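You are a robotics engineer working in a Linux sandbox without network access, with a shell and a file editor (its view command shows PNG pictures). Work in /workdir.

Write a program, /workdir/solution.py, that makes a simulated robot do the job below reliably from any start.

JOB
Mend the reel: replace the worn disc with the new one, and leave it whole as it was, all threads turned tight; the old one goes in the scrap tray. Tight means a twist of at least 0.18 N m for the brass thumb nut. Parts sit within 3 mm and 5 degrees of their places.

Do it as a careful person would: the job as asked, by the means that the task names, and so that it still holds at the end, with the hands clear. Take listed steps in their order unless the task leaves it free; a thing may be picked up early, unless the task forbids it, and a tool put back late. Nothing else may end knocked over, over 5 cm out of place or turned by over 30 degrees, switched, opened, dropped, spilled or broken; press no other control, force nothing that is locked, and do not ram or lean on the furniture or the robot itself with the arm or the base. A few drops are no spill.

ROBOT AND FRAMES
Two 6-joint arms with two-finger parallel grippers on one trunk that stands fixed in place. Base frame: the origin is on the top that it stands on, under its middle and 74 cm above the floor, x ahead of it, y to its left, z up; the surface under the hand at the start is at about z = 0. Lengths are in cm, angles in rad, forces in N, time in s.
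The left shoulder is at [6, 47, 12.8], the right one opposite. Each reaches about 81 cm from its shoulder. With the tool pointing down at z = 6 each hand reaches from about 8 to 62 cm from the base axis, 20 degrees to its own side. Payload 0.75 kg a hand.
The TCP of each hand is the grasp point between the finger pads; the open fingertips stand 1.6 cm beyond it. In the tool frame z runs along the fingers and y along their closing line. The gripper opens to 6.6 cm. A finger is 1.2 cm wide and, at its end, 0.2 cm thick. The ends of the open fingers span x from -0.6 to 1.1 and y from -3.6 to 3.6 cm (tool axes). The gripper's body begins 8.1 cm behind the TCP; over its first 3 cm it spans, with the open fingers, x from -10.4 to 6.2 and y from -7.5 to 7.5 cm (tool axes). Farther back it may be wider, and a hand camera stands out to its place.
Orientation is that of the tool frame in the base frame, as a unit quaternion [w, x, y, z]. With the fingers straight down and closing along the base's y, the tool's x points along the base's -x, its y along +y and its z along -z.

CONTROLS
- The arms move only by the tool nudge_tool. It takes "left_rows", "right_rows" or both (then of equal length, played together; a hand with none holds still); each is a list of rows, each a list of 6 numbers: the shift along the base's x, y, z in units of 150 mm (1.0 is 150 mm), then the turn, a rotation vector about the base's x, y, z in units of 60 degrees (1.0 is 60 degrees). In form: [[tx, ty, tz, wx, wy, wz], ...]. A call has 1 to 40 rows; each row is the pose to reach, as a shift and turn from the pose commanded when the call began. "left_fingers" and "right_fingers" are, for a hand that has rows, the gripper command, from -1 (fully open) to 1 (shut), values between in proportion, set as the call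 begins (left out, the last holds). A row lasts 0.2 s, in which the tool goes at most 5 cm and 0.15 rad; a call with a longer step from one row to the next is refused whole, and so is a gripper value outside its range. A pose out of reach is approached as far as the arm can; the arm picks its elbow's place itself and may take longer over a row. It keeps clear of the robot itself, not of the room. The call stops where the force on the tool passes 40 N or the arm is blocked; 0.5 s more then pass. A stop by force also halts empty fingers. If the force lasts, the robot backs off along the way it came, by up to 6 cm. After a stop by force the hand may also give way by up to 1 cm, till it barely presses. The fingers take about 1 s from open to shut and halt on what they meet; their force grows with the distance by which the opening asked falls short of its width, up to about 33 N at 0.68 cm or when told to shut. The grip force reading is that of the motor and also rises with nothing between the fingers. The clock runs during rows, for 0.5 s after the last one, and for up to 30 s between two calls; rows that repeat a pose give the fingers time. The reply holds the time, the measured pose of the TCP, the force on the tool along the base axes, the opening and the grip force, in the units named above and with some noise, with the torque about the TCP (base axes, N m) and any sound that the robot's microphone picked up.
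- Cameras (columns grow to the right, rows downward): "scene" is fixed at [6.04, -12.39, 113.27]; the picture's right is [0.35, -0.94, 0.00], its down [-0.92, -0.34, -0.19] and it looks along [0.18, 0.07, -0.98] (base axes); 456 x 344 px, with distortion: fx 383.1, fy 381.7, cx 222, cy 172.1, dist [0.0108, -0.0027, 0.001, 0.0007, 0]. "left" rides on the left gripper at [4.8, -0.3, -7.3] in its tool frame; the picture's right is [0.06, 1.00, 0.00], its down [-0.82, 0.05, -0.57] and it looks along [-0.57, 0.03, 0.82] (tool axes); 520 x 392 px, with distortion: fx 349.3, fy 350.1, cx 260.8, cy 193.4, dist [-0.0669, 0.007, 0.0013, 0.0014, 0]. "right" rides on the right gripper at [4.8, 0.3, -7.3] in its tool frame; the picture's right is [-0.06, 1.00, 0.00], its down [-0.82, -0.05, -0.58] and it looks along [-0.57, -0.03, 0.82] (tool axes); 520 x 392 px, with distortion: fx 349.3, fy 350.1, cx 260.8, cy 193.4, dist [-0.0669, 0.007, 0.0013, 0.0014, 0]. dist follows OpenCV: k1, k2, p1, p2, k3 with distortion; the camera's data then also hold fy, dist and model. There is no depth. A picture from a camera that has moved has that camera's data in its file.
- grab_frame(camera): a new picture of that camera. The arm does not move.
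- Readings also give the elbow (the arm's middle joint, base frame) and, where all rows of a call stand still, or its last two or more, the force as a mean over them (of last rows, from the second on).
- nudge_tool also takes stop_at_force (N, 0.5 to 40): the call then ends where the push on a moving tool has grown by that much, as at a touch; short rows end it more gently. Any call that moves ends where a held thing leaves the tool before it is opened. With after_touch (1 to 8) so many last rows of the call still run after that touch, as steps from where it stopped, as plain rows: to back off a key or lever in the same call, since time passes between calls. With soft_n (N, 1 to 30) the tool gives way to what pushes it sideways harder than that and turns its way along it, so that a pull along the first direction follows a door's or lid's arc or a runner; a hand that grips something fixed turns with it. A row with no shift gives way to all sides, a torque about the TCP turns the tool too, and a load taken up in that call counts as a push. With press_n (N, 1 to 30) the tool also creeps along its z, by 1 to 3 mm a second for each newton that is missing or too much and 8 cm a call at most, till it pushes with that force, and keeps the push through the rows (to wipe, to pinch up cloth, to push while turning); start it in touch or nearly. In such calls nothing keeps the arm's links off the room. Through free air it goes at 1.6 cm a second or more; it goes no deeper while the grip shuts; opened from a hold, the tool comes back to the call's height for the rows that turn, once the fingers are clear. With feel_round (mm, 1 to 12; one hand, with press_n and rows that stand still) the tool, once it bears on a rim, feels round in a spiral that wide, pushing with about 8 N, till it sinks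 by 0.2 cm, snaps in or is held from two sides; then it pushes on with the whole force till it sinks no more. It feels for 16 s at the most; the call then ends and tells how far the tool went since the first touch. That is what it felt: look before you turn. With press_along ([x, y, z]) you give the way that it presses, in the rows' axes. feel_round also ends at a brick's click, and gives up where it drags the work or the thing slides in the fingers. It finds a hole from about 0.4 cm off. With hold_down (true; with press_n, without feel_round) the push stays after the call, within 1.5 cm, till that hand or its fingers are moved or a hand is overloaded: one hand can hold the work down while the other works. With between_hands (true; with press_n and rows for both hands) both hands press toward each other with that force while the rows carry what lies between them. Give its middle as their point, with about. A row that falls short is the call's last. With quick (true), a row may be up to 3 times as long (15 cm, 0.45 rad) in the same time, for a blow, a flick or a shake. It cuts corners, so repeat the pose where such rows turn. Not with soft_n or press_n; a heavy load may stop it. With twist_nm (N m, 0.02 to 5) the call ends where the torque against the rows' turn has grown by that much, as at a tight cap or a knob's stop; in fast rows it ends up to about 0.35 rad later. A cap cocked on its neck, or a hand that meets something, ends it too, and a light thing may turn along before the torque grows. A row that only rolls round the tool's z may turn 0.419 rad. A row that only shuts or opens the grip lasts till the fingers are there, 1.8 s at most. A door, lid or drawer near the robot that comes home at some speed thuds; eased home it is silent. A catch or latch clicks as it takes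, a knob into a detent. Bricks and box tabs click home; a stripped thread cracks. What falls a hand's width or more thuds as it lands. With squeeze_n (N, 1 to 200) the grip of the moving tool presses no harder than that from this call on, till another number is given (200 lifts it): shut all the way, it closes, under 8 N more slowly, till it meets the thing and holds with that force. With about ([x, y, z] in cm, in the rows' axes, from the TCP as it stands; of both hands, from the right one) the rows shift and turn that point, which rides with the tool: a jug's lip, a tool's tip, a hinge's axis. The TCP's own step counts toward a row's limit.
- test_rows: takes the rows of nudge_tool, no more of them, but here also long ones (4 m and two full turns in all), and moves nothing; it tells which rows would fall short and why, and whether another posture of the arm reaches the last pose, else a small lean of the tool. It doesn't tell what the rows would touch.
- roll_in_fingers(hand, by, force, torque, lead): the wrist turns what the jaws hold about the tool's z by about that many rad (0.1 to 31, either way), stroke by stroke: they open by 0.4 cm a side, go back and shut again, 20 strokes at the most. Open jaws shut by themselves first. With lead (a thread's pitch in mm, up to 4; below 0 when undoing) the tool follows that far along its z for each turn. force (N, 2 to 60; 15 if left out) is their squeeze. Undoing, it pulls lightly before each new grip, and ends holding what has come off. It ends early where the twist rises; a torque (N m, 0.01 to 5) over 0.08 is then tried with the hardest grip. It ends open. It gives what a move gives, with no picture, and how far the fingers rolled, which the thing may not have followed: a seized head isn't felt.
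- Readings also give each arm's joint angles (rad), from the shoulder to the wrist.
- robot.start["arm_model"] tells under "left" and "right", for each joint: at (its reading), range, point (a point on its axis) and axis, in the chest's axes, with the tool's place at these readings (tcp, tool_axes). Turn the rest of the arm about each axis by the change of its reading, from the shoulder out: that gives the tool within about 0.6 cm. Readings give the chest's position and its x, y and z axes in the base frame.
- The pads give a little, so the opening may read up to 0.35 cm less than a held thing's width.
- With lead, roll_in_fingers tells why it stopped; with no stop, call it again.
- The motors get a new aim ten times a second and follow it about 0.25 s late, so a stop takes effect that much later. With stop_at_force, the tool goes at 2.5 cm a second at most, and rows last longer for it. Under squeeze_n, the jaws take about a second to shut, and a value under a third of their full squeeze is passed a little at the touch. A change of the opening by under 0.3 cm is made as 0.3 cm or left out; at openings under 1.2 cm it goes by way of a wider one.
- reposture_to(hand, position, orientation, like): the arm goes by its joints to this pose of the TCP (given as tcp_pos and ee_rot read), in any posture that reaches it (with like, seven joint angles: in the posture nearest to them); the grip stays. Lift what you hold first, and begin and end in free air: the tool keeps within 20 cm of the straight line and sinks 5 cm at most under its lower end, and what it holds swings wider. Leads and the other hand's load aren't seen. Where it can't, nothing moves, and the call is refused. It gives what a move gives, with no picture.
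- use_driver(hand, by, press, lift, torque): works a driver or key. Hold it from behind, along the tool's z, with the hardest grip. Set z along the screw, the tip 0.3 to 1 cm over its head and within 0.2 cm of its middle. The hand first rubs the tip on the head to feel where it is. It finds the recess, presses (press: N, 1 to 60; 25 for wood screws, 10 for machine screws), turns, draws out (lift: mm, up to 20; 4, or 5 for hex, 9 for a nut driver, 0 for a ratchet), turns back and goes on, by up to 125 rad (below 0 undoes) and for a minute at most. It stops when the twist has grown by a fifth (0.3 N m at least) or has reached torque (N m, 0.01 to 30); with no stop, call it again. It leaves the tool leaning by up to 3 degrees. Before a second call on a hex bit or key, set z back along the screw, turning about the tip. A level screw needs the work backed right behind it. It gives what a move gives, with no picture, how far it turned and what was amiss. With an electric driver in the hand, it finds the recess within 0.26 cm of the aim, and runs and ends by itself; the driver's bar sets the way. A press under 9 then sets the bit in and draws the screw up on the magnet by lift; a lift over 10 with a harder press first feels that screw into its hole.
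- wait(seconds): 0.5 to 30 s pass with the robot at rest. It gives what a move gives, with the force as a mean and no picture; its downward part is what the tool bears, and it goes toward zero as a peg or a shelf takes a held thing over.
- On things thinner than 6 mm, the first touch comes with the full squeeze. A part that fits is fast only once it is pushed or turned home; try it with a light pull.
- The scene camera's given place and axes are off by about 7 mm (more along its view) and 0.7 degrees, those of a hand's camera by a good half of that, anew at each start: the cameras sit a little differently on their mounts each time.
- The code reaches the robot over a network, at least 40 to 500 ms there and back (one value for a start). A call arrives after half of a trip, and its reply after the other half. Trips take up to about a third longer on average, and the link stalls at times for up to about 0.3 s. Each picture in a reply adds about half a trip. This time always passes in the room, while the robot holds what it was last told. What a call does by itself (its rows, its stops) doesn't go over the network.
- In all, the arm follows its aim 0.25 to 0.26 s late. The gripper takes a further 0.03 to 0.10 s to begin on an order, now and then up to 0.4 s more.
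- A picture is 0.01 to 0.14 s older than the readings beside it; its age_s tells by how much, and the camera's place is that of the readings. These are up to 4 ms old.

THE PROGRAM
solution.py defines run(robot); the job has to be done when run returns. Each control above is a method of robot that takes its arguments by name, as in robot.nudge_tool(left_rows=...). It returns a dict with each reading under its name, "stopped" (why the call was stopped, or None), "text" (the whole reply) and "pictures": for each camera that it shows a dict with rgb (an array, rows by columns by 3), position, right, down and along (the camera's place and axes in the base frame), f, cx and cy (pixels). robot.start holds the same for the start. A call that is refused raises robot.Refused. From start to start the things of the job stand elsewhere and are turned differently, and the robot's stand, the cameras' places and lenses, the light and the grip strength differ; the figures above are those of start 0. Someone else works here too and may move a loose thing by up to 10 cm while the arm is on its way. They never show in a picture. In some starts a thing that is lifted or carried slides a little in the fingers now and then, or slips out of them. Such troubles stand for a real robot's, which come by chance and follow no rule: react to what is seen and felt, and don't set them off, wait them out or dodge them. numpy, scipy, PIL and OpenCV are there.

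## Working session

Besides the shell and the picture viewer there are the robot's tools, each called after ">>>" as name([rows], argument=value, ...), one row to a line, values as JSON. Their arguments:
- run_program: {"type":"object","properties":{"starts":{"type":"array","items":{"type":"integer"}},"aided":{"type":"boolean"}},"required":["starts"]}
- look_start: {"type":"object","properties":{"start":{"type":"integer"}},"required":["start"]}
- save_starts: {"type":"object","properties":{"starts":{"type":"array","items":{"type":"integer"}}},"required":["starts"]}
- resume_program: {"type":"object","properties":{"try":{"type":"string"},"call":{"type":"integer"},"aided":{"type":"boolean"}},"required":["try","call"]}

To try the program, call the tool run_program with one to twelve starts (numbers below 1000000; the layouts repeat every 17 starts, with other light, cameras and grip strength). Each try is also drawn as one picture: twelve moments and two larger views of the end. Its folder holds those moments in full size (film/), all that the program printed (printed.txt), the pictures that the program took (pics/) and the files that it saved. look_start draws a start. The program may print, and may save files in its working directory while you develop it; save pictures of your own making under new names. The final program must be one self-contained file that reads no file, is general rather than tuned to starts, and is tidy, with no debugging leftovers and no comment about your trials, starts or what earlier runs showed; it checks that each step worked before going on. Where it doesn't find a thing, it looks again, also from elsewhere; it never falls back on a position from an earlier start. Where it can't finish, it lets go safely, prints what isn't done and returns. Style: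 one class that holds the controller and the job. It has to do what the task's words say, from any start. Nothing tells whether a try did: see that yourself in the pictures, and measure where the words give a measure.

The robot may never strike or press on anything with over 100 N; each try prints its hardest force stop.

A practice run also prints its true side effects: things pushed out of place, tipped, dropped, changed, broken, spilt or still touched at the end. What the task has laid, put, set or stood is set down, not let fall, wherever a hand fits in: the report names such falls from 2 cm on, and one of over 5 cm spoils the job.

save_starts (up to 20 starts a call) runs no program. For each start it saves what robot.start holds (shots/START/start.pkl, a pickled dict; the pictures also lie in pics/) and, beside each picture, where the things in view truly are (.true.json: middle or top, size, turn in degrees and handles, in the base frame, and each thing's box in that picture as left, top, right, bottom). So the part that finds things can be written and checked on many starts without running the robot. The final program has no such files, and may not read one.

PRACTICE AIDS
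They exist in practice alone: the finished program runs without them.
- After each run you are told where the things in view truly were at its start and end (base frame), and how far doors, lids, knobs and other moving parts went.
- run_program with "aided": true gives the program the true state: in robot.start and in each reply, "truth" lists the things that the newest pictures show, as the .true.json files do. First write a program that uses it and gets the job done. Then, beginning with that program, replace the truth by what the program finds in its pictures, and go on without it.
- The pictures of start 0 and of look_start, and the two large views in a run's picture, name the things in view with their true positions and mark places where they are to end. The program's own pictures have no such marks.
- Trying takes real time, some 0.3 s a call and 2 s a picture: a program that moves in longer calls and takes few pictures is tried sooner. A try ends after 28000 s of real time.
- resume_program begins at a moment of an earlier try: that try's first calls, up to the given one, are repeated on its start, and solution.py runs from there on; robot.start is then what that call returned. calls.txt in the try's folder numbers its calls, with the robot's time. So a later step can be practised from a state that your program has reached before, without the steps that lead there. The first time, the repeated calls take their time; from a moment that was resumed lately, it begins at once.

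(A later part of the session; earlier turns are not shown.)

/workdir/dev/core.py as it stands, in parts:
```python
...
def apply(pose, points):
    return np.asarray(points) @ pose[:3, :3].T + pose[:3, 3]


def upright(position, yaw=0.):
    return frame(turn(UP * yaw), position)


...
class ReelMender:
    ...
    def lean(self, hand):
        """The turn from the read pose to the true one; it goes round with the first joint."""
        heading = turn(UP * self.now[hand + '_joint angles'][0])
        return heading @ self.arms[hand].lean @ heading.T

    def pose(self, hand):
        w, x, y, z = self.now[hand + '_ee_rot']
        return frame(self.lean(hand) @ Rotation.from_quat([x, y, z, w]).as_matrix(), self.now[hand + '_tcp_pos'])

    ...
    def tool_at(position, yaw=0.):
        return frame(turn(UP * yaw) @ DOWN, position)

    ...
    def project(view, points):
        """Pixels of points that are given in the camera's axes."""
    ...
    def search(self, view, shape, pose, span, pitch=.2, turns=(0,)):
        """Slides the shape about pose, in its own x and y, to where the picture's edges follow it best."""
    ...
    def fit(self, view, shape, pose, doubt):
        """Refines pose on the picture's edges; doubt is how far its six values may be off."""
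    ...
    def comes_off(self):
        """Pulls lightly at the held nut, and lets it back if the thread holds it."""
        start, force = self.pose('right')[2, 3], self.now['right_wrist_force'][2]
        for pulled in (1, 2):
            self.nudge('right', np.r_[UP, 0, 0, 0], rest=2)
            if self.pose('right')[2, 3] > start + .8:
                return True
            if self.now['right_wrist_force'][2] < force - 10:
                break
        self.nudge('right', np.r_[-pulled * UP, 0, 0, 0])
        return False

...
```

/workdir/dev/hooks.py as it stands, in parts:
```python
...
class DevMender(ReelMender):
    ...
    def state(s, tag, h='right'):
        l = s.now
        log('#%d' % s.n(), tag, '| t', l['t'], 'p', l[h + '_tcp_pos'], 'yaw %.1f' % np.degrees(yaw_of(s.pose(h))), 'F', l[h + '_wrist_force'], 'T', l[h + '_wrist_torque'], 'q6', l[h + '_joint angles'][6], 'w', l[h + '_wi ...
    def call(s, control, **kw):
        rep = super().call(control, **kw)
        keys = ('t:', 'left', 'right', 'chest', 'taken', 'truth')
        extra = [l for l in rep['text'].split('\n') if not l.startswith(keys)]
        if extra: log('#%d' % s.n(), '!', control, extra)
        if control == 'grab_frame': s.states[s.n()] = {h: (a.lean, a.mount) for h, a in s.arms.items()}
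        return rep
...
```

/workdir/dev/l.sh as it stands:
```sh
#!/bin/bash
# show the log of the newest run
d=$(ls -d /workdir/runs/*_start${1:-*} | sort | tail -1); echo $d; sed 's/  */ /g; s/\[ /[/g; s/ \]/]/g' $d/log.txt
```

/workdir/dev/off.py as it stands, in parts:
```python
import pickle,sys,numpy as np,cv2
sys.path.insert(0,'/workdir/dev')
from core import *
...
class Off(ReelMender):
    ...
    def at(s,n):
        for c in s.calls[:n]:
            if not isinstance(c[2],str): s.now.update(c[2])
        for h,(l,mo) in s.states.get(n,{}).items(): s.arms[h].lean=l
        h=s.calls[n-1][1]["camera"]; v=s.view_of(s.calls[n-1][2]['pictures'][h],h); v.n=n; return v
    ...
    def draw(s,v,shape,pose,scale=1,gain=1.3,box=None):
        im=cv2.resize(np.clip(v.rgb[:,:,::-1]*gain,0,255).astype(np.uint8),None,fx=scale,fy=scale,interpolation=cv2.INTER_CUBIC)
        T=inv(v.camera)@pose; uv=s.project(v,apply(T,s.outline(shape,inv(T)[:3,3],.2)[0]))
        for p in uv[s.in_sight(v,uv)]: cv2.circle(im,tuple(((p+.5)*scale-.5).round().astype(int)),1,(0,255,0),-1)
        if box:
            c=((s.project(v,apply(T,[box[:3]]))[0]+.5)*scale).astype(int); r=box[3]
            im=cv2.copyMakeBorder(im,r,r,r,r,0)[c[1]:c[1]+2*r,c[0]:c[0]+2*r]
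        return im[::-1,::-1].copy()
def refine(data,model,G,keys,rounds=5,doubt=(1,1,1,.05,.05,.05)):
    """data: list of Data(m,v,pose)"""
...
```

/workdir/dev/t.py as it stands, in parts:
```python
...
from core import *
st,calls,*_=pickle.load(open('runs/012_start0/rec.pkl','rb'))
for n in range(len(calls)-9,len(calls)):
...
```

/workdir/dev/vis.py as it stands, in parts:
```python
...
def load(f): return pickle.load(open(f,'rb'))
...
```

View /workdir/runs/013_start0/film.png

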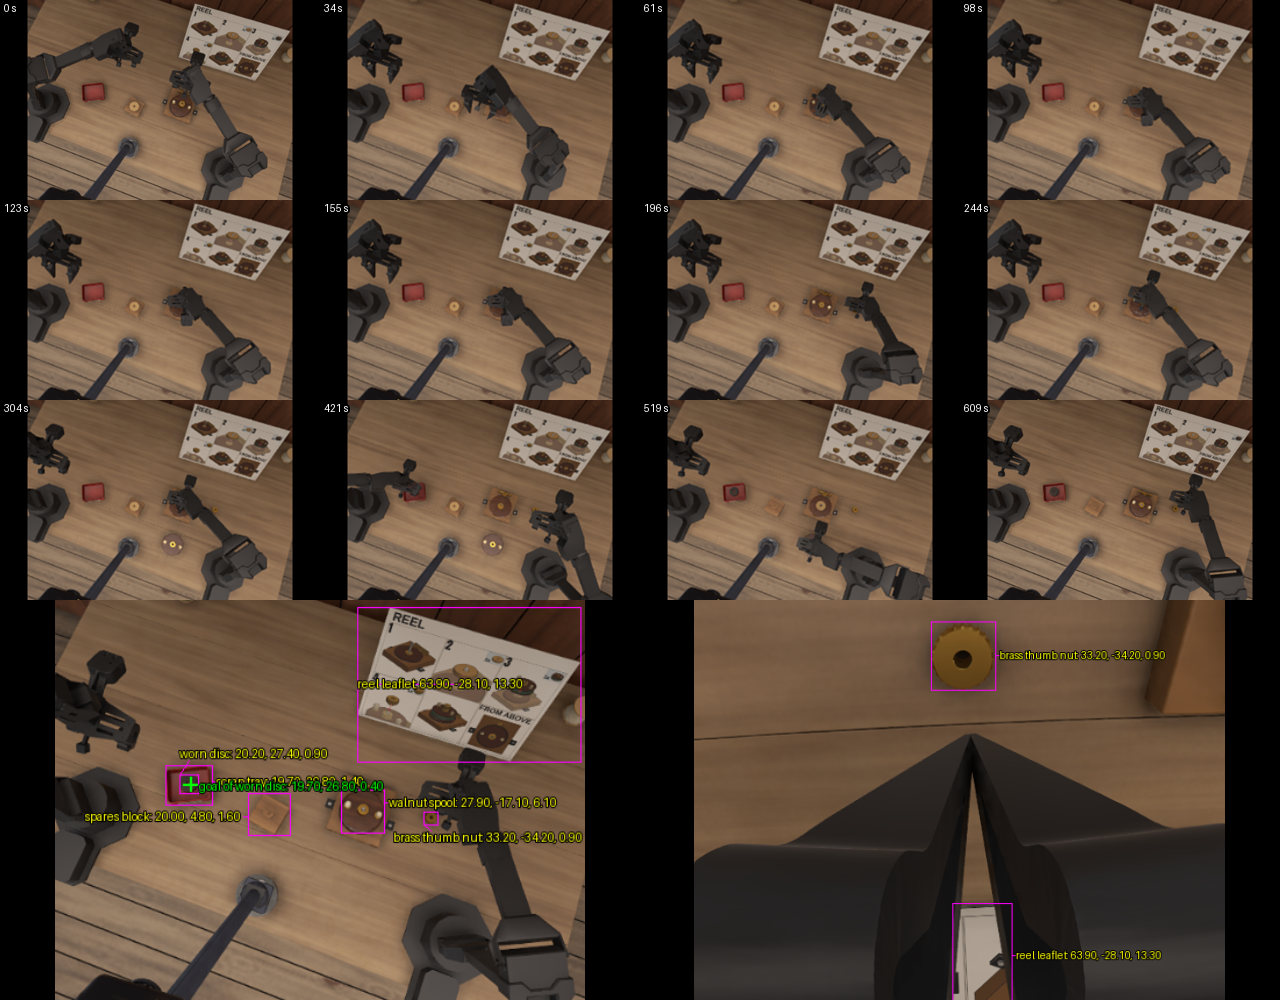

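```bash
cd /workdir && dev/l.sh 7 | sed -n '/> park/,$p' | cut -c1-330 | grep -v " go "; cat > dev/calls.py <<'E'
import pickle,numpy as np,sys
sys.path.insert(0,'/workdir/dev')
from core import *
np.set_printoptions(precision=2,suppress=True,linewidth=200)
st,calls,*_=pickle.load(open(sys.argv[1]+'/rec.pkl','rb'))
h=sys.argv[4] if len(sys.argv)>4 else 'right'
for n in range(int(sys.argv[2]),min(len(calls),int(sys.argv[3]))+1):
    name,kw,r=calls[n-1]
    a={k.replace(h+'_',''):(str(np.array(v[-1])*([15]*3+[60]*3)),len(v)) if k.endswith('rows') else v for k,v in kw.items()}
    if isinstance(r,str): print(n,name,a,r); continue
    ex=[l for l in r['text'].split('\n') if not l.startswith(('t:','left','right','truth','chest','taken'))]
    if h+'_tcp_pos' not in r: print(n,name); continue
    print(n,name[:5],' '.join(f'{k}={v}' for k,v in a.items()),'|',r['t'],r[h+'_tcp_pos'],'F',r[h+'_wrist_force'],'Tz',r[h+'_wrist_torque'][2],'w',r[h+'_width'],'gf',r[h+'_gripper_force'],'q6',r[h+'_joint angles'][6],*ex)
E
python dev/calls.py runs/013_start0 378 391 | sed 's/  */ /g'
```

```text
#76 > park right t 165.8
#79 fit 3 [7.4 -22.76 5.73] yaw 0.3 z [1. 0.2] m 0.81 s 0.70
#79 held [-0.37 -0.05 2.43] tilt [-1. 0.4] TRUE [7.5, -23.7, 7.0] yaw -81.0 tilt 2
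#94 ! nudge_tool ['stops so far: 1, the hardest at 46 N', 'stopped in row 1 (right hand): the force on the tool passed its limit at 46 N (the readings are from after the stop); the commanded pose is now the measured one']
#94 slide r [6.63 -22.95 1.13] left 0.48 F [0.1, -0.4, 0.2] TRUE [7.4, -24.1, 0.9] yaw -83.0 tilt 0
 ~ 14,-12,283/1 15,-8,259/2 0,0,231/2 5,-6,209/1 4,-7,191/2 7,-2,172/2 4,-5,142/2 4,-1,115/2 4,-10,96/1 10,-12,86/12 11,-10,64/15 10,-10,49/15 11,-10,48/34 9,-14,48/0
#95 ! nudge_tool ['stops so far: 1, the hardest at 46 N']
#96 ! nudge_tool ['stops so far: 1, the hardest at 46 N']
#96 > pick right spool t 187.7
#96 > sight right spool t 187.7
#97 ! nudge_tool ['stops so far: 1, the hardest at 46 N']
#98 ! nudge_tool ['stops so far: 1, the hardest at 46 N']
#99 ! nudge_tool ['stops so far: 1, the hardest at 46 N']
#100 fit 10 [23.07 -31.16 3.55] yaw 4.8 z [-0.2 -0.1] m 0.91 s 1.00
#101 ! nudge_tool ['stops so far: 1, the hardest at 46 N']
#102 ! nudge_tool ['stops so far: 1, the hardest at 46 N']
#103 fit 10 [23.01 -31.38 3.59] yaw 5.3 z [0.2 0.1] m 0.81 s 0.83
#104 ! nudge_tool ['stops so far: 1, the hardest at 46 N']
#105 ! nudge_tool ['stops so far: 1, the hardest at 46 N']
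#106 ! nudge_tool ['stops so far: 1, the hardest at 46 N']
#107 ! nudge_tool ['stops so far: 1, the hardest at 46 N']
#108 ! nudge_tool ['stops so far: 1, the hardest at 46 N']
#109 ! nudge_tool ['stops so far: 1, the hardest at 46 N']
#110 ! nudge_tool ['stops so far: 1, the hardest at 46 N']
#111 ! nudge_tool ['stops so far: 1, the hardest at 46 N']
#112 ! nudge_tool ['stops so far: 1, the hardest at 46 N']
#113 ! nudge_tool ['stops so far: 1, the hardest at 46 N']
#114 ! nudge_tool ['stops so far: 1, the hardest at 46 N']
#115 ! nudge_tool ['stops so far: 1, the hardest at 46 N']
#116 ! nudge_tool ['stops so far: 1, the hardest at 46 N']
#117 ! nudge_tool ['stops so far: 1, the hardest at 46 N']
#118 ! nudge_tool ['stops so far: 1, the hardest at 46 N']
#119 ! nudge_tool ['stops so far: 1, the hardest at 46 N']
#120 ! nudge_tool ['stops so far: 1, the hardest at 46 N']
#120 slide r [23.38 -31.45 14.49] left 0.00 F [-0.4, -0.3, -5.3] TRUE [22.9, -31.8, 12.2] yaw -88.0 tilt 0
 ~ -5,-7,-561/-5 -3,-7,-514/-6 -2,-4,-470/-6 -2,-4,-427/-6 -2,-8,-374/-7 0,-4,-330/-5 -2,-4,-278/-6 -3,-1,-231/-5 -2,1,-175/-4 -11,2,-126/-5 -3,10,-79/-5 -4,7,-32/-5 1,14,18/-5
#120 > park right t 215.9
#121 ! nudge_tool ['stops so far: 1, the hardest at 46 N']
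#122 ! nudge_tool ['stops so far: 1, the hardest at 46 N']
#123 ! nudge_tool ['stops so far: 1, the hardest at 46 N']
#124 ! nudge_tool ['stops so far: 1, the hardest at 46 N']
#125 fit 10 [22.92 3.87 6.01] yaw 4.2 z [-0.5 0.4] m 0.81 s 0.52
#125 held [0.35 0.01 4.96] tilt [0.4 0.1] TRUE [23.4, 3.0, 8.6] yaw -92.0 tilt 0
#126 ! nudge_tool ['stops so far: 1, the hardest at 46 N']
#127 ! nudge_tool ['stops so far: 1, the hardest at 46 N']
#128 ! nudge_tool ['stops so far: 1, the hardest at 46 N']
#129 ! nudge_tool ['stops so far: 1, the hardest at 46 N']
#130 ! nudge_tool ['stops so far: 1, the hardest at 46 N']
#131 ! nudge_tool ['stops so far: 1, the hardest at 46 N']
#132 ! nudge_tool ['stops so far: 1, the hardest at 46 N']
#133 ! nudge_tool ['stops so far: 1, the hardest at 46 N']
#134 ! nudge_tool ['stops so far: 1, the hardest at 46 N']
#135 ! nudge_tool ['stops so far: 1, the hardest at 46 N']
#136 ! nudge_tool ['stops so far: 1, the hardest at 46 N']
#137 ! nudge_tool ['stops so far: 1, the hardest at 46 N']
#137 slide r [23.39 3.98 3.66] left 1.24 F [-1.6, -4.6, 1.6] TRUE [23.6, 2.9, 2.5] yaw -92.0 tilt 0
 ~ 2,-21,261/1 0,-24,225/-0 18,-16,207/0 15,-20,184/0 14,-23,159/-1 17,-18,134/1 15,-13,124/6 15,-13,124/4 16,-13,124/7 9,-20,120/2
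#138 ! nudge_tool ['stops so far: 1, the hardest at 46 N']
#139 ! nudge_tool ['stops so far: 1, the hardest at 46 N']
#140 ! nudge_tool ['stops so far: 1, the hardest at 46 N']
#140 > scrap t 242.4
#140 > sight right scrap tray t 242.4
#141 ! nudge_tool ['stops so far: 1, the hardest at 46 N']
#142 ! nudge_tool ['stops so far: 1, the hardest at 46 N']
#143 ! nudge_tool ['stops so far: 1, the hardest at 46 N']
#144 ! nudge_tool ['stops so far: 1, the hardest at 46 N']
#145 fit 1 [28.04 -14.09 -0.25] yaw 160.8 z [0.2 -0.1] m 0.88 s 0.92
#146 ! nudge_tool ['stops so far: 1, the hardest at 46 N']
#147 fit 1 [28.12 -14.38 -0.48] yaw 161.0 z [-0. 0.1] m 0.81 s 0.69
#147 > fetch right worn disc t 252.5
#147 > pick right worn disc t 252.5
#147 > sight right worn disc t 252.5
#148 ! nudge_tool ['stops so far: 1, the hardest at 46 N']
#149 ! nudge_tool ['stops so far: 1, the hardest at 46 N']
#150 ! nudge_tool ['stops so far: 1, the hardest at 46 N']
#151 ! nudge_tool ['stops so far: 1, the hardest at 46 N']
#152 fit 2 [23.14 -31.18 3.55] yaw 5.4 z [-0.4 0.1] m 0.91 s 1.00
#153 ! nudge_tool ['stops so far: 1, the hardest at 46 N']
#154 fit 2 [23.07 -31.44 3.64] yaw 5.4 z [-0.1 -0.1] m 0.87 s 1.00
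#155 ! nudge_tool ['stops so far: 1, the hardest at 46 N']
#156 ! nudge_tool ['stops so far: 1, the hardest at 46 N']
#157 ! nudge_tool ['stops so far: 1, the hardest at 46 N']
#158 ! nudge_tool ['stops so far: 1, the hardest at 46 N']
#159 ! nudge_tool ['stops so far: 1, the hardest at 46 N']
#160 ! nudge_tool ['stops so far: 1, the hardest at 46 N']
#161 ! nudge_tool ['stops so far: 1, the hardest at 46 N']
#162 ! nudge_tool ['stops so far: 1, the hardest at 46 N']
#163 ! nudge_tool ['stops so far: 1, the hardest at 46 N']
#164 ! nudge_tool ['stops so far: 1, the hardest at 46 N']
#165 ! nudge_tool ['stops so far: 1, the hardest at 46 N']
#166 ! nudge_tool ['stops so far: 1, the hardest at 46 N']
#167 ! nudge_tool ['stops so far: 1, the hardest at 46 N']
#168 ! nudge_tool ['stops so far: 1, the hardest at 46 N']
#169 ! nudge_tool ['stops so far: 1, the hardest at 46 N']
#170 ! nudge_tool ['stops so far: 1, the hardest at 46 N']
#171 ! nudge_tool ['stops so far: 1, the hardest at 46 N']
#172 ! nudge_tool ['stops so far: 1, the hardest at 46 N']
#173 ! nudge_tool ['stops so far: 1, the hardest at 46 N']
#173 slide r [23.44 -31.44 11.31] left 0.00 F [-0.2, -1.4, -1.7] TRUE [23.0, -31.8, 10.1] yaw -88.0 tilt 0
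 ~ -5,-4,-534/-5 4,-5,-485/-4 8,-6,-433/-3 6,-5,-379/-2 8,-3,-335/-4 10,-7,-286/-4 5,-5,-241/-4 1,-7,-196/-4 -1,-5,-136/-3 5,-5,-94/-4 7,3,-41/-2 8,2,11/-2
#174 ! nudge_tool ['stops so far: 1, the hardest at 46 N']
#175 ! nudge_tool ['stops so far: 1, the hardest at 46 N']
#176 ! nudge_tool ['stops so far: 1, the hardest at 46 N']
#177 fit 2 [28.08 -14.21 4.76] yaw 5.4 z [-0.7 -0.2] m 0.91 s 0.87
#177 held [0.35 -0.02 1.92] tilt [0.3 -0.1] TRUE [28.2, -14.9, 5.4] yaw -89.0 tilt 0
#178 ! nudge_tool ['stops so far: 1, the hardest at 46 N']
#179 ! nudge_tool ['stops so far: 1, the hardest at 46 N']
#180 ! nudge_tool ['stops so far: 1, the hardest at 46 N']
#181 ! nudge_tool ['stops so far: 1, the hardest at 46 N']
#182 ! nudge_tool ['stops so far: 1, the hardest at 46 N']
#183 ! nudge_tool ['stops so far: 1, the hardest at 46 N']
#184 ! nudge_tool ['stops so far: 1, the hardest at 46 N']
#185 ! nudge_tool ['stops so far: 1, the hardest at 46 N']
#186 ! nudge_tool ['stops so far: 1, the hardest at 46 N']
#187 ! nudge_tool ['stops so far: 1, the hardest at 46 N']
#187 slide r [28.47 -14.36 0.54] left 1.51 F [-1.5, -2.0, 3.6] TRUE [28.2, -15.1, 0.9] yaw -89.0 tilt 0
 ~ -15,1,269/3 -16,6,238/2 -19,-1,222/1 -16,-3,199/3 -15,-2,164/2 -12,3,155/5 -12,4,154/8 -9,7,151/14 -13,0,152/4
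#188 ! nudge_tool ['stops so far: 1, the hardest at 46 N']
#189 ! nudge_tool ['stops so far: 1, the hardest at 46 N']
#190 ! nudge_tool ['stops so far: 1, the hardest at 46 N']
#191 fit 2 [27.92 -14.37 0.08] yaw 5.4 z [0. 0.2] m 0.86 s 1.00
#191 > put_on new disc t 304.6
#191 > fetch right new disc t 304.6
#191 > pick right new disc t 304.6
#191 > sight right new disc t 304.6
#192 ! nudge_tool ['stops so far: 1, the hardest at 46 N']
#193 ! nudge_tool ['stops so far: 1, the hardest at 46 N']
#194 ! nudge_tool ['stops so far: 1, the hardest at 46 N']
#195 ! nudge_tool ['stops so far: 1, the hardest at 46 N']
#196 ! nudge_tool ['stops so far: 1, the hardest at 46 N']
#197 fit 2 [11.5 -9.81 1.89] yaw 0.0 z [0.1 0.2] m 0.97 s 1.00
#198 ! nudge_tool ['stops so far: 1, the hardest at 46 N']
#199 fit 2 [11.47 -9.99 2.] yaw 0.0 z [0.3 0.1] m 0.84 s 1.00
#200 ! nudge_tool ['stops so far: 1, the hardest at 46 N']
#201 ! nudge_tool ['stops so far: 1, the hardest at 46 N']
#202 ! nudge_tool ['stops so far: 1, the hardest at 46 N']
#203 ! nudge_tool ['stops so far: 1, the hardest at 46 N']
#204 ! nudge_tool ['stops so far: 1, the hardest at 46 N']
#205 ! nudge_tool ['stops so far: 1, the hardest at 46 N']
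#206 ! nudge_tool ['stops so far: 1, the hardest at 46 N']
#207 ! nudge_tool ['stops so far: 1, the hardest at 46 N']
#208 ! nudge_tool ['stops so far: 1, the hardest at 46 N']
#208 slide r [11.85 -10.05 5.86] left 0.00 F [-0.8, 0.1, -3.4] TRUE [11.8, -10.9, 4.8] yaw -123.0 tilt 1
 ~ 0,-22,-191/-2 4,-10,-137/-4 6,-2,-90/-3 7,1,-40/-4 -16,2,9/-3
#208 > thread new disc t 326.7
#209 ! nudge_tool ['stops so far: 1, the hardest at 46 N']
#210 ! nudge_tool ['stops so far: 1, the hardest at 46 N']
#211 ! nudge_tool ['stops so far: 1, the hardest at 46 N']
#212 fit 2 [22.89 -31.8 10.44] yaw -0.2 z [0.7 -0.3] m 0.80 s 0.87
#212 held [0.36 -0. 1.81] tilt [-0.3 -0.6] TRUE [22.7, -32.2, 11.0] yaw -123.0 tilt 1
#212 fit 8 [23.02 -31.51 -0.01] yaw 5.5 z [0.4 -0.5] m 0.96 s 0.39
#213 ! nudge_tool ['stops so far: 1, the hardest at 46 N']
#214 ! nudge_tool ['stops so far: 1, the hardest at 46 N']
#215 ! nudge_tool ['stops so far: 1, the hardest at 46 N']
#216 ! nudge_tool ['stops so far: 1, the hardest at 46 N']
#217 ! nudge_tool ['stops so far: 1, the hardest at 46 N']
#218 ! nudge_tool ['stops so far: 1, the hardest at 46 N']
#219 ! nudge_tool ['stops so far: 1, the hardest at 46 N']
#220 ! nudge_tool ['stops so far: 1, the hardest at 46 N']
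#221 ! nudge_tool ['stops so far: 1, the hardest at 46 N']
#222 ! nudge_tool ['stops so far: 1, the hardest at 46 N']
#223 ! nudge_tool ['stops so far: 1, the hardest at 46 N']
#224 ! nudge_tool ['stops so far: 1, the hardest at 46 N']
#225 ! nudge_tool ['stops so far: 1, the hardest at 46 N']
#225 slide r [23.47 -31.6 9.86] left 0.00 F [0.1, 0.6, 2.9] TRUE [23.0, -31.9, 8.6] yaw -123.0 tilt 1
 ~ 2,4,230/2 7,9,199/2 2,5,172/2 -7,-1,152/2 -5,-6,120/2 1,0,101/2 3,3,75/1 6,5,52/3 -10,-2,24/3 2,10,1/3
#226 ! nudge_tool ['stops so far: 1, the hardest at 46 N']
#227 ! nudge_tool ['stops so far: 1, the hardest at 46 N']
#228 ! nudge_tool ['stops so far: 1, the hardest at 46 N']
#229 ! nudge_tool ['stops so far: 1, the hardest at 46 N']
#230 ! nudge_tool ['stops so far: 1, the hardest at 46 N']
#231 ! nudge_tool ['stops so far: 1, the hardest at 46 N']
#232 ! nudge_tool ['stops so far: 1, the hardest at 46 N']
#233 ! nudge_tool ['stops so far: 1, the hardest at 46 N']
#233 slide r [23.49 -31.5 6.41] left 0.00 F [-0.9, 0.4, 1.6] TRUE [23.1, -32.0, 5.1] yaw -123.0 tilt 1
 ~ -7,-12,279/3 -8,-10,233/2 -5,-11,202/2 -4,-13,158/3 -6,-10,116/2 -2,-15,69/2 1,-9,34/2 3,-10,-6/2
#234 ! nudge_tool ['stops so far: 1, the hardest at 46 N']
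#235 ! nudge_tool ['stops so far: 1, the hardest at 46 N']
#236 ! nudge_tool ['stops so far: 1, the hardest at 46 N']
#237 ! nudge_tool ['stops so far: 1, the hardest at 46 N']
#238 ! nudge_tool ['stops so far: 1, the hardest at 46 N']
#239 ! nudge_tool ['stops so far: 1, the hardest at 46 N']
#240 ! nudge_tool ['stops so far: 1, the hardest at 46 N']
#241 ! nudge_tool ['stops so far: 2, the hardest at 46 N', 'stopped in row 1 (right hand): the force on the tool passed its limit at 43 N (the readings are from after the stop); the commanded pose is now the measured one']
#241 slide r [23.49 -31.5 4.61] left 0.44 F [-1.1, -1.6, 4.5] TRUE [23.0, -32.1, 4.3] yaw -124.0 tilt 0
 ~ -6,-10,131/3 -7,-10,111/2 -6,-11,93/9 -6,-10,83/17 -4,-10,63/16 0,-9,45/21 0,-9,44/31 2,-10,46/4
378 nudge rows=('[0. 0. 0. 0. 0. 0.]', 5) fingers=-0.27272727272727293 | 590.8 [32.4, -34.02, 5.4] F [-0.5, -0.8, -0.2] Tz 0.0 w 4.2 gf 0.1 q6 0.405
379 nudge rows=('[ 0.26 0.13 -1.44 -0.04 -0.34 0.21]', 5) | 592.5 [32.75, -33.89, 4.11] F [-1.3, -1.4, 0.3] Tz -0.02 w 4.2 gf 0.0 q6 0.401
380 nudge rows=('[-0.09 0. -0.15 -0.16 0. 0.22]', 5) | 594.1 [32.75, -33.91, 3.94] F [-1.1, -1.3, 0.3] Tz 0.0 w 4.2 gf 0.0 q6 0.401
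381 nudge rows=('[-0.09 0.02 -1.98 -0.16 0.12 0.22]', 5) | 595.9 [32.51, -33.98, 1.98] F [-2.3, -1.9, 0.3] Tz -0.01 w 4.2 gf 0.1 q6 0.393
382 nudge rows=('[ 0.15 0.09 -0.02 0.19 -0.32 -0.47]', 5) | 597.6 [32.65, -33.81, 1.83] F [-1.5, -1.6, 0.8] Tz 0.07 w 4.2 gf 0.1 q6 0.407
383 nudge rows=('[ 0.01 -0.08 0.13 0.19 0.14 0.11]', 5) | 599.3 [32.51, -33.92, 1.82] F [-0.5, 0.4, -1.9] Tz -0.07 w 4.2 gf 0.0 q6 0.394
384 nudge rows=('[ 0.15 0.03 0.14 0.08 -0.44 -0.13]', 5) | 601.0 [32.78, -33.89, 1.97] F [0.6, 0.1, -1.7] Tz 0.03 w 4.2 gf 0.0 q6 0.405
385 nudge rows=('[0. 0. 0. 0. 0. 0.]', 5) fingers=1.0 squeeze_n=25 | 603.2 [32.78, -33.83, 1.98] F [0.4, -0.1, -0.1] Tz 0.05 w 2.87 gf 22.5 q6 0.401
386 nudge rows=('[ 0.27 0.11 0.86 0.24 -0.64 -0.2 ]', 1) | 604.1 [32.82, -33.89, 2.44] F [1.1, 0.1, -3.1] Tz 0.0 w 2.87 gf 22.5 q6 0.401
387 nudge rows=('[-0. 0. 0.5 0.05 -0.04 -0.05]', 1) | 605.0 [32.77, -33.91, 2.83] F [-0.3, -1.3, -3.5] Tz 0.04 w 2.87 gf 22.6 q6 0.403
388 nudge rows=('[ 0. 0. 0.5 0.09 -0.04 -0.05]', 1) | 605.9 [32.8, -33.81, 3.36] F [-0.3, 0.8, -3.1] Tz 0.09 w 2.87 gf 22.4 q6 0.403
389 nudge rows=('[-0. -0. 0.5 -0. -0.05 -0. ]', 1) | 606.7 [32.74, -33.83, 3.9] F [-1.0, 0.2, -4.5] Tz 0.01 w 2.87 gf 22.3 q6 0.403
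390 nudge rows=('[0. 0. 9.1 0. 0. 0. ]', 9) | 609.0 [33.26, -33.67, 12.71] F [-0.4, 0.2, 0.8] Tz 0.04 w 0.0 gf 0.0 q6 0.424 stopped in row 5 (right hand): the held thing left the tool; the commanded pose is now the measured one
391 grab_frame
```

View /workdir/runs/013_start7/film.png

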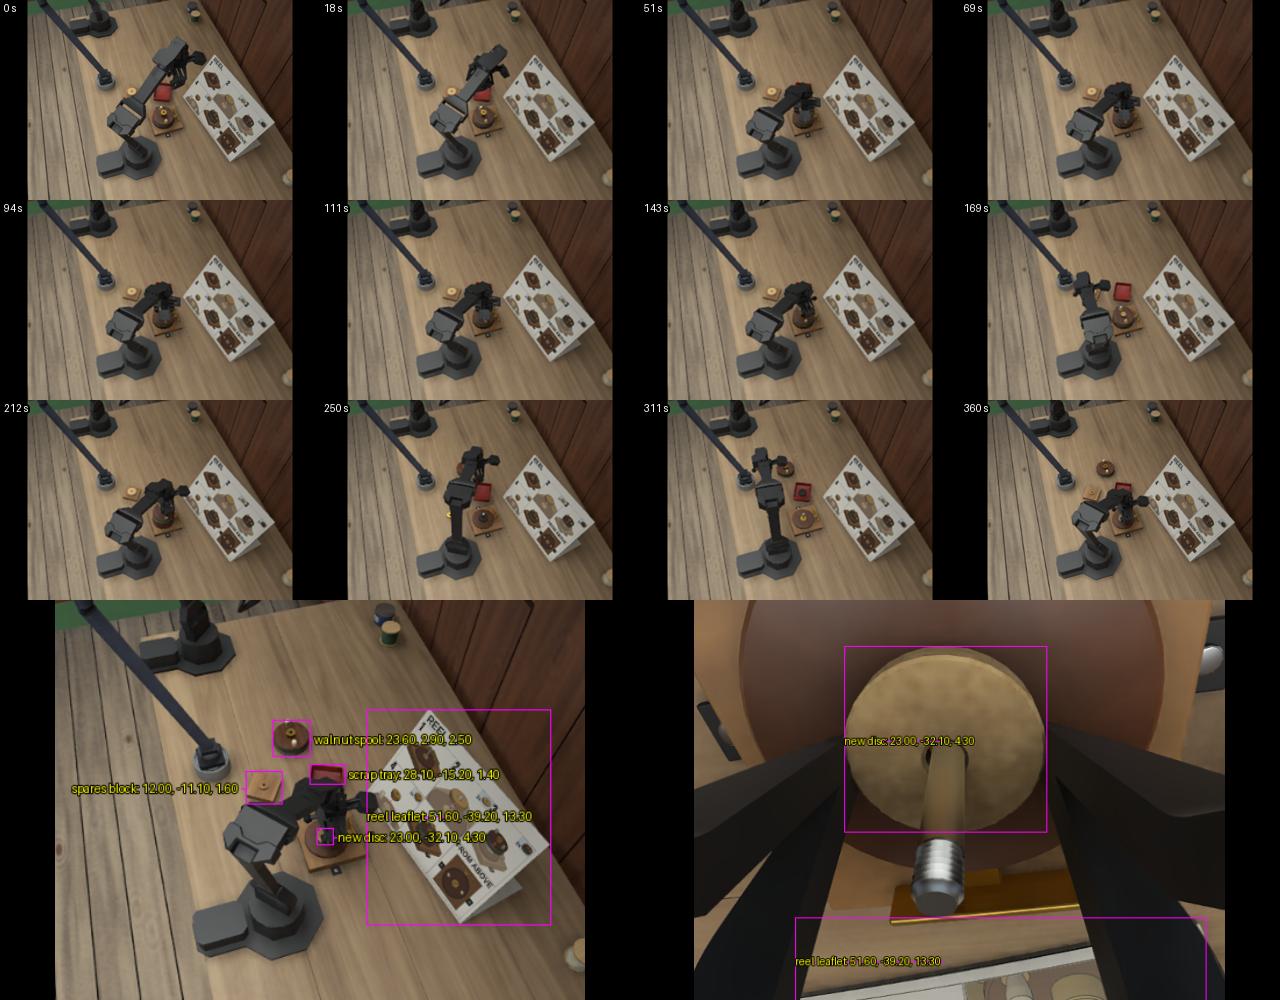

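```bash
cd /workdir && sed -i "s/keys = ('t:', 'left', 'right', 'chest', 'taken', 'truth')/keys = ('t:', 'left', 'right', 'chest', 'taken', 'truth', 'stops so far')/" dev/hooks.py && cat > dev/t.py <<'E'
from off import *
ims=[]
for run,n in (('runs/013_start0',85),('runs/013_start7',79),('runs/013_start0',377)):
    m=Off(run); v=m.at(n)
    c=m.project(v,apply(inv(v.mount),[[0,0,.6]]))[0].astype(int) if n<300 else m.project(v,apply(inv(v.camera),[[32.55,-33.89,1.4]]))[0].astype(int)
    r=90 if n<300 else 70
    im=np.clip(v.rgb[c[1]-r:c[1]+r,c[0]-r:c[0]+r,::-1]*1.5,0,255).astype(np.uint8)
    ims.append(cv2.resize(im,(540,540),interpolation=cv2.INTER_CUBIC))
    import glob
    f=cv2.imread(sorted(glob.glob(run+'/fit_%03d_*'%n))[0]); ims.append(cv2.resize(f[c[1]-r:c[1]+r,c[0]-r:c[0]+r],(540,540),interpolation=cv2.INTER_CUBIC))
cv2.imwrite('viz/a.png',np.vstack([np.hstack(ims[0::2]),np.hstack(ims[1::2])]))
E
python dev/t.py
```

```text
(no output)
```

View /workdir/viz/a.png

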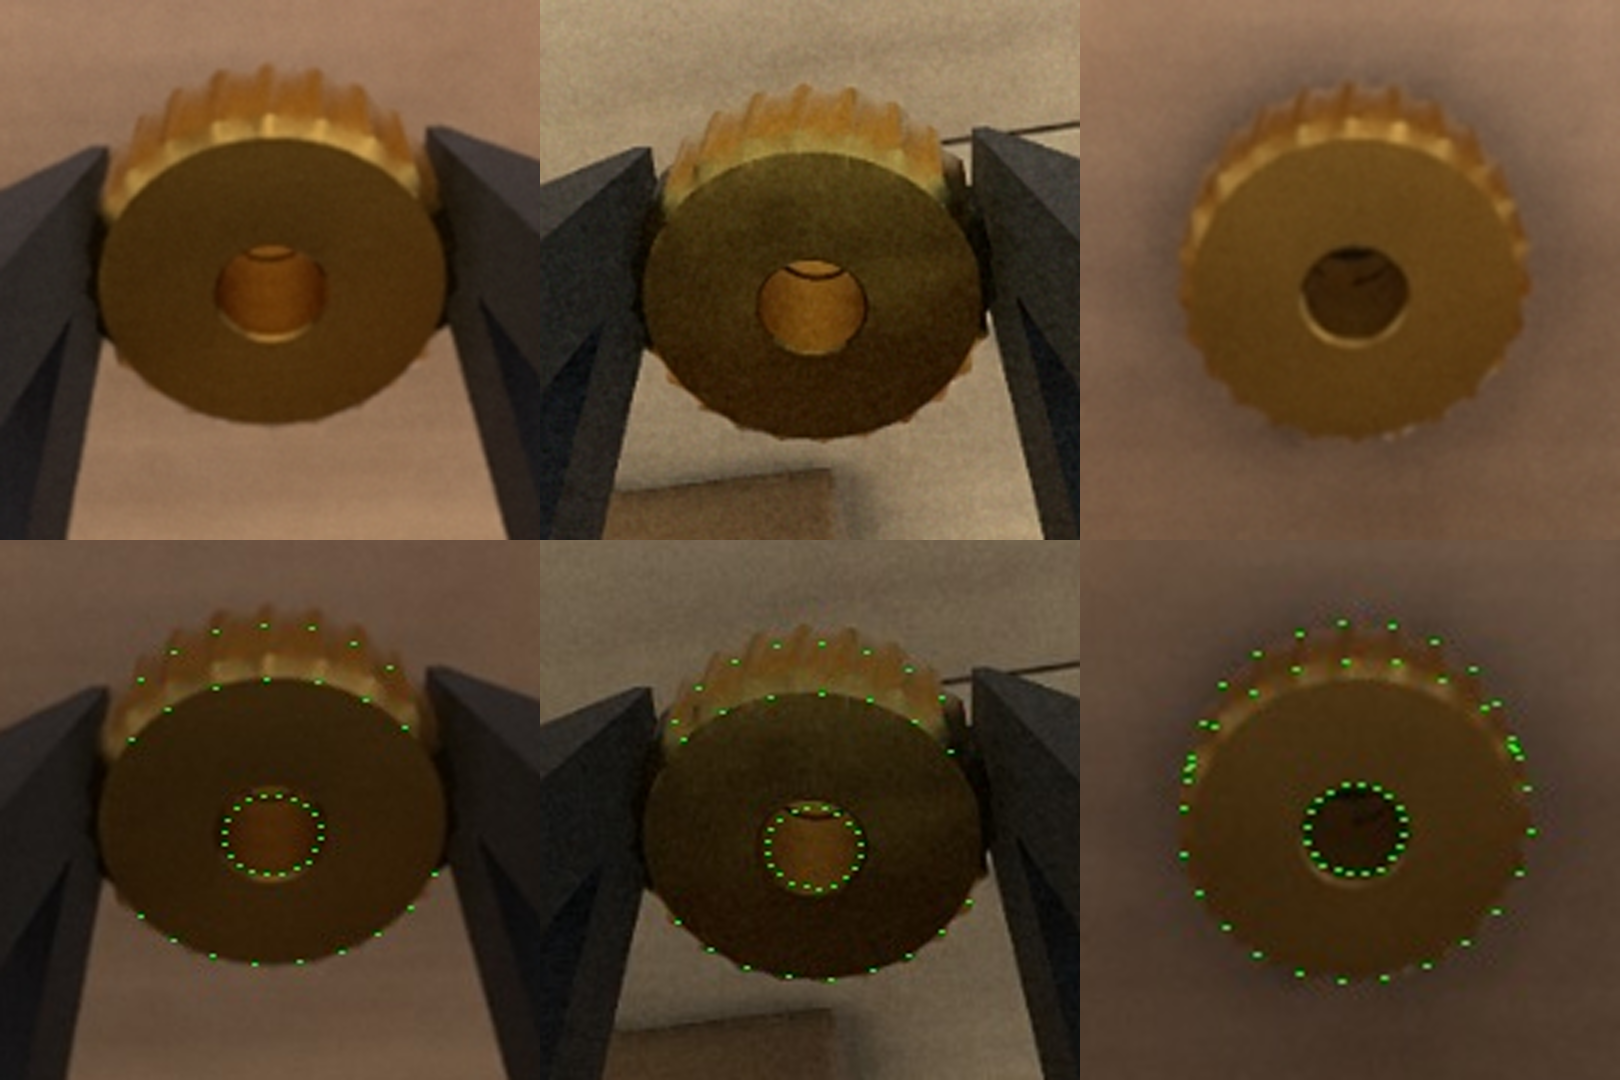

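```bash
cd /workdir && cat > dev/t.py <<'E'
from off import *
def model(g): return [('round',0,0,1.4,1.7,1.8,'tn'),('round',0,0,g.h,1,1.8,'tnh'),('round',0,0,g.r,g.z,1.68,'bs'),('round',0,0,.85,0,.8,'')]
data=[]
for run,n,p in (('runs/013_start0',85,None),('runs/013_start7',79,None),('runs/013_start0',377,(32.55,-33.89,-.04)),('runs/013_start0',375,(32.53,-33.87,-.1))):
    m=Off(run); v=m.at(n)
    pose=v.tool@inv(m.tool_at((0,0,2))) if p is None else upright(p)
    S=model(Data(h=.45,r=1.48,z=.8))
    pose=m.search(v,S,pose,.6,.05).pose
    data.append(Data(m=m,v=v,pose=pose))
S=refine(data,model,dict(h=.45,r=1.48,z=.8),['h','r','z'],doubt=(1,1,1,.05,.05,.001))
ims=[]
for d in data:
    r=d.m.fit(d.v,S,d.pose,(1,1,1,.1,.1,.001)); H=inv(d.v.tool)@r.pose; print(H[:3,3],np.degrees(H[:2,2]),r.pose[:3,3],r.match,r.seen)
    ims.append(d.m.draw(d.v,S,r.pose,3,1.5,(0,0,1.4,230)))
cv2.imwrite('viz/a.png',np.hstack(ims))
E
python dev/t.py
```

```text
{'h': 0.461, 'r': 1.471, 'z': 0.996} match 0.85
[ 0.18 -0.02  1.84] [-1.36  0.2 ] [ 33.02 -34.29   6.38] 0.9183673469387755 0.7313432835820896
[-0.07  0.01  1.95] [-0.55 -0.3 ] [  7.1  -22.7    6.21] 0.9 0.746268656716418
[0.02 0.13 5.04] [-3.43 -0.05] [ 32.33 -33.9    0.35] 0.7611940298507462 1.0
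[-2.3   0.25 10.76] [-4.46 -0.16] [ 32.16 -33.87   0.47] 0.8840579710144928 1.0
```

View /workdir/viz/a.png

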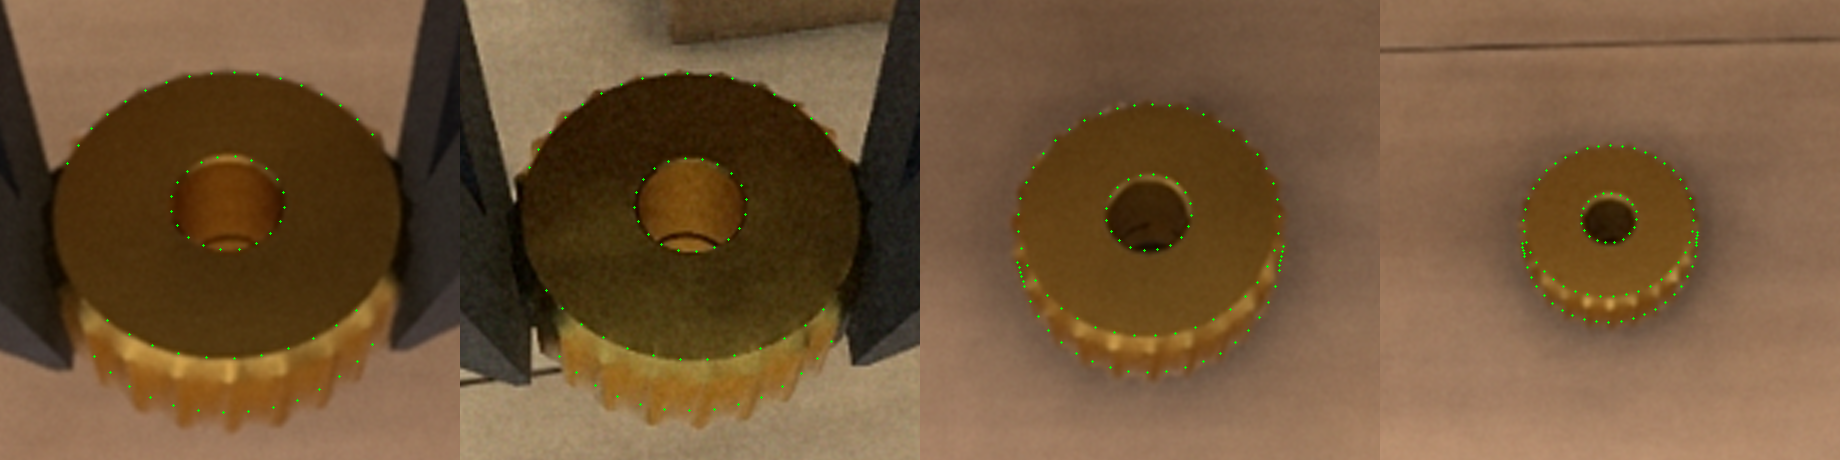

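```bash
cd /workdir && cat > dev/t.py <<'E'
from off import *
def model(g): return [('round',0,0,g.t,1.75,1.8,'nh'),('round',0,0,g.h,1,1.8,'tnh'),('round',0,0,g.r,g.z,1.7,'tbs'),('round',0,0,.85,0,.8,'')]
data=[]
for run,n,p in (('runs/013_start0',85,None),('runs/013_start7',79,None),('runs/013_start0',377,(32.55,-33.89,-.04)),('runs/013_start0',375,(32.53,-33.87,-.1))):
    m=Off(run); v=m.at(n)
    pose=v.tool@inv(m.tool_at((0,0,2))) if p is None else upright(p)
    S=model(Data(h=.46,r=1.48,z=.7,t=1.41))
    pose=m.search(v,S,pose,.6,.05).pose
    data.append(Data(m=m,v=v,pose=pose))
ims=[]
for g in (dict(h=.46,r=1.48,z=.7,t=1.41),dict(h=.46,r=1.49,z=.8,t=1.41),dict(h=.46,r=1.5,z=.65,t=1.42)):
  S=model(Data(**g)); print(g)
  for d in data:
    r=d.m.fit(d.v,S,d.pose,(1,1,1,.1,.1,.001)); H=inv(d.v.tool)@r.pose; print(H[:3,3],np.degrees(H[:2,2]),r.pose[:3,3],np.degrees(r.pose[:2,2]),'%.2f %.2f'%(r.match,r.seen))
    ims.append(d.m.draw(d.v,S,r.pose,3,1.5,(0,0,1.4,230)))
cv2.imwrite('viz/a.png',np.hstack(ims[:4]))
E
python dev/t.py
```

```text
{'h': 0.46, 'r': 1.48, 'z': 0.7, 't': 1.41}
[ 0.02 -0.02  2.  ] [0.43 0.22] [ 33.18 -34.29   6.22] [-0.46  0.3 ] 0.86 0.70
[-0.13 -0.01  2.02] [-0.13  0.23] [  7.16 -22.73   6.14] [0.07 0.02] 0.76 0.70
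[-0.12  0.12  5.25] [-2.18  0.15] [ 32.46 -33.9    0.14] [2.68 0.18] 0.82 1.00
[-2.62  0.25 11.29] [-1.65 -0.16] [ 32.48 -33.86  -0.06] [ 1.29 -0.18] 0.84 1.00
{'h': 0.46, 'r': 1.49, 'z': 0.8, 't': 1.41}
[ 0.05 -0.01  1.99] [-0.12  0.26] [ 33.15 -34.29   6.23] [0.1  0.35] 0.78 0.70
[-0.23 -0.02  2.14] [1.14 0.14] [  7.27 -22.73   6.02] [-1.21 -0.07] 0.85 0.74
[-0.17  0.14  5.35] [-1.62 -0.3 ] [ 32.52 -33.89   0.04] [ 2.12 -0.27] 0.79 1.00
[-2.61  0.24 11.32] [-2.07  0.17] [ 32.47 -33.87  -0.09] [1.7  0.14] 0.85 1.00
{'h': 0.46, 'r': 1.5, 'z': 0.65, 't': 1.42}
[ 0.02 -0.02  2.04] [-0.21  0.53] [ 33.18 -34.3    6.18] [0.19 0.61] 0.66 0.69
[-0.25 -0.06  2.17] [1.03 0.61] [  7.28 -22.77   5.99] [-1.1  0.4] 0.76 0.71
[-0.2   0.12  5.44] [-1.78  0.15] [ 32.55 -33.9   -0.05] [2.28 0.18] 0.69 1.00
[-2.75  0.24 11.54] [-0.94  0.15] [ 32.61 -33.87  -0.31] [0.58 0.12] 0.80 1.00
```

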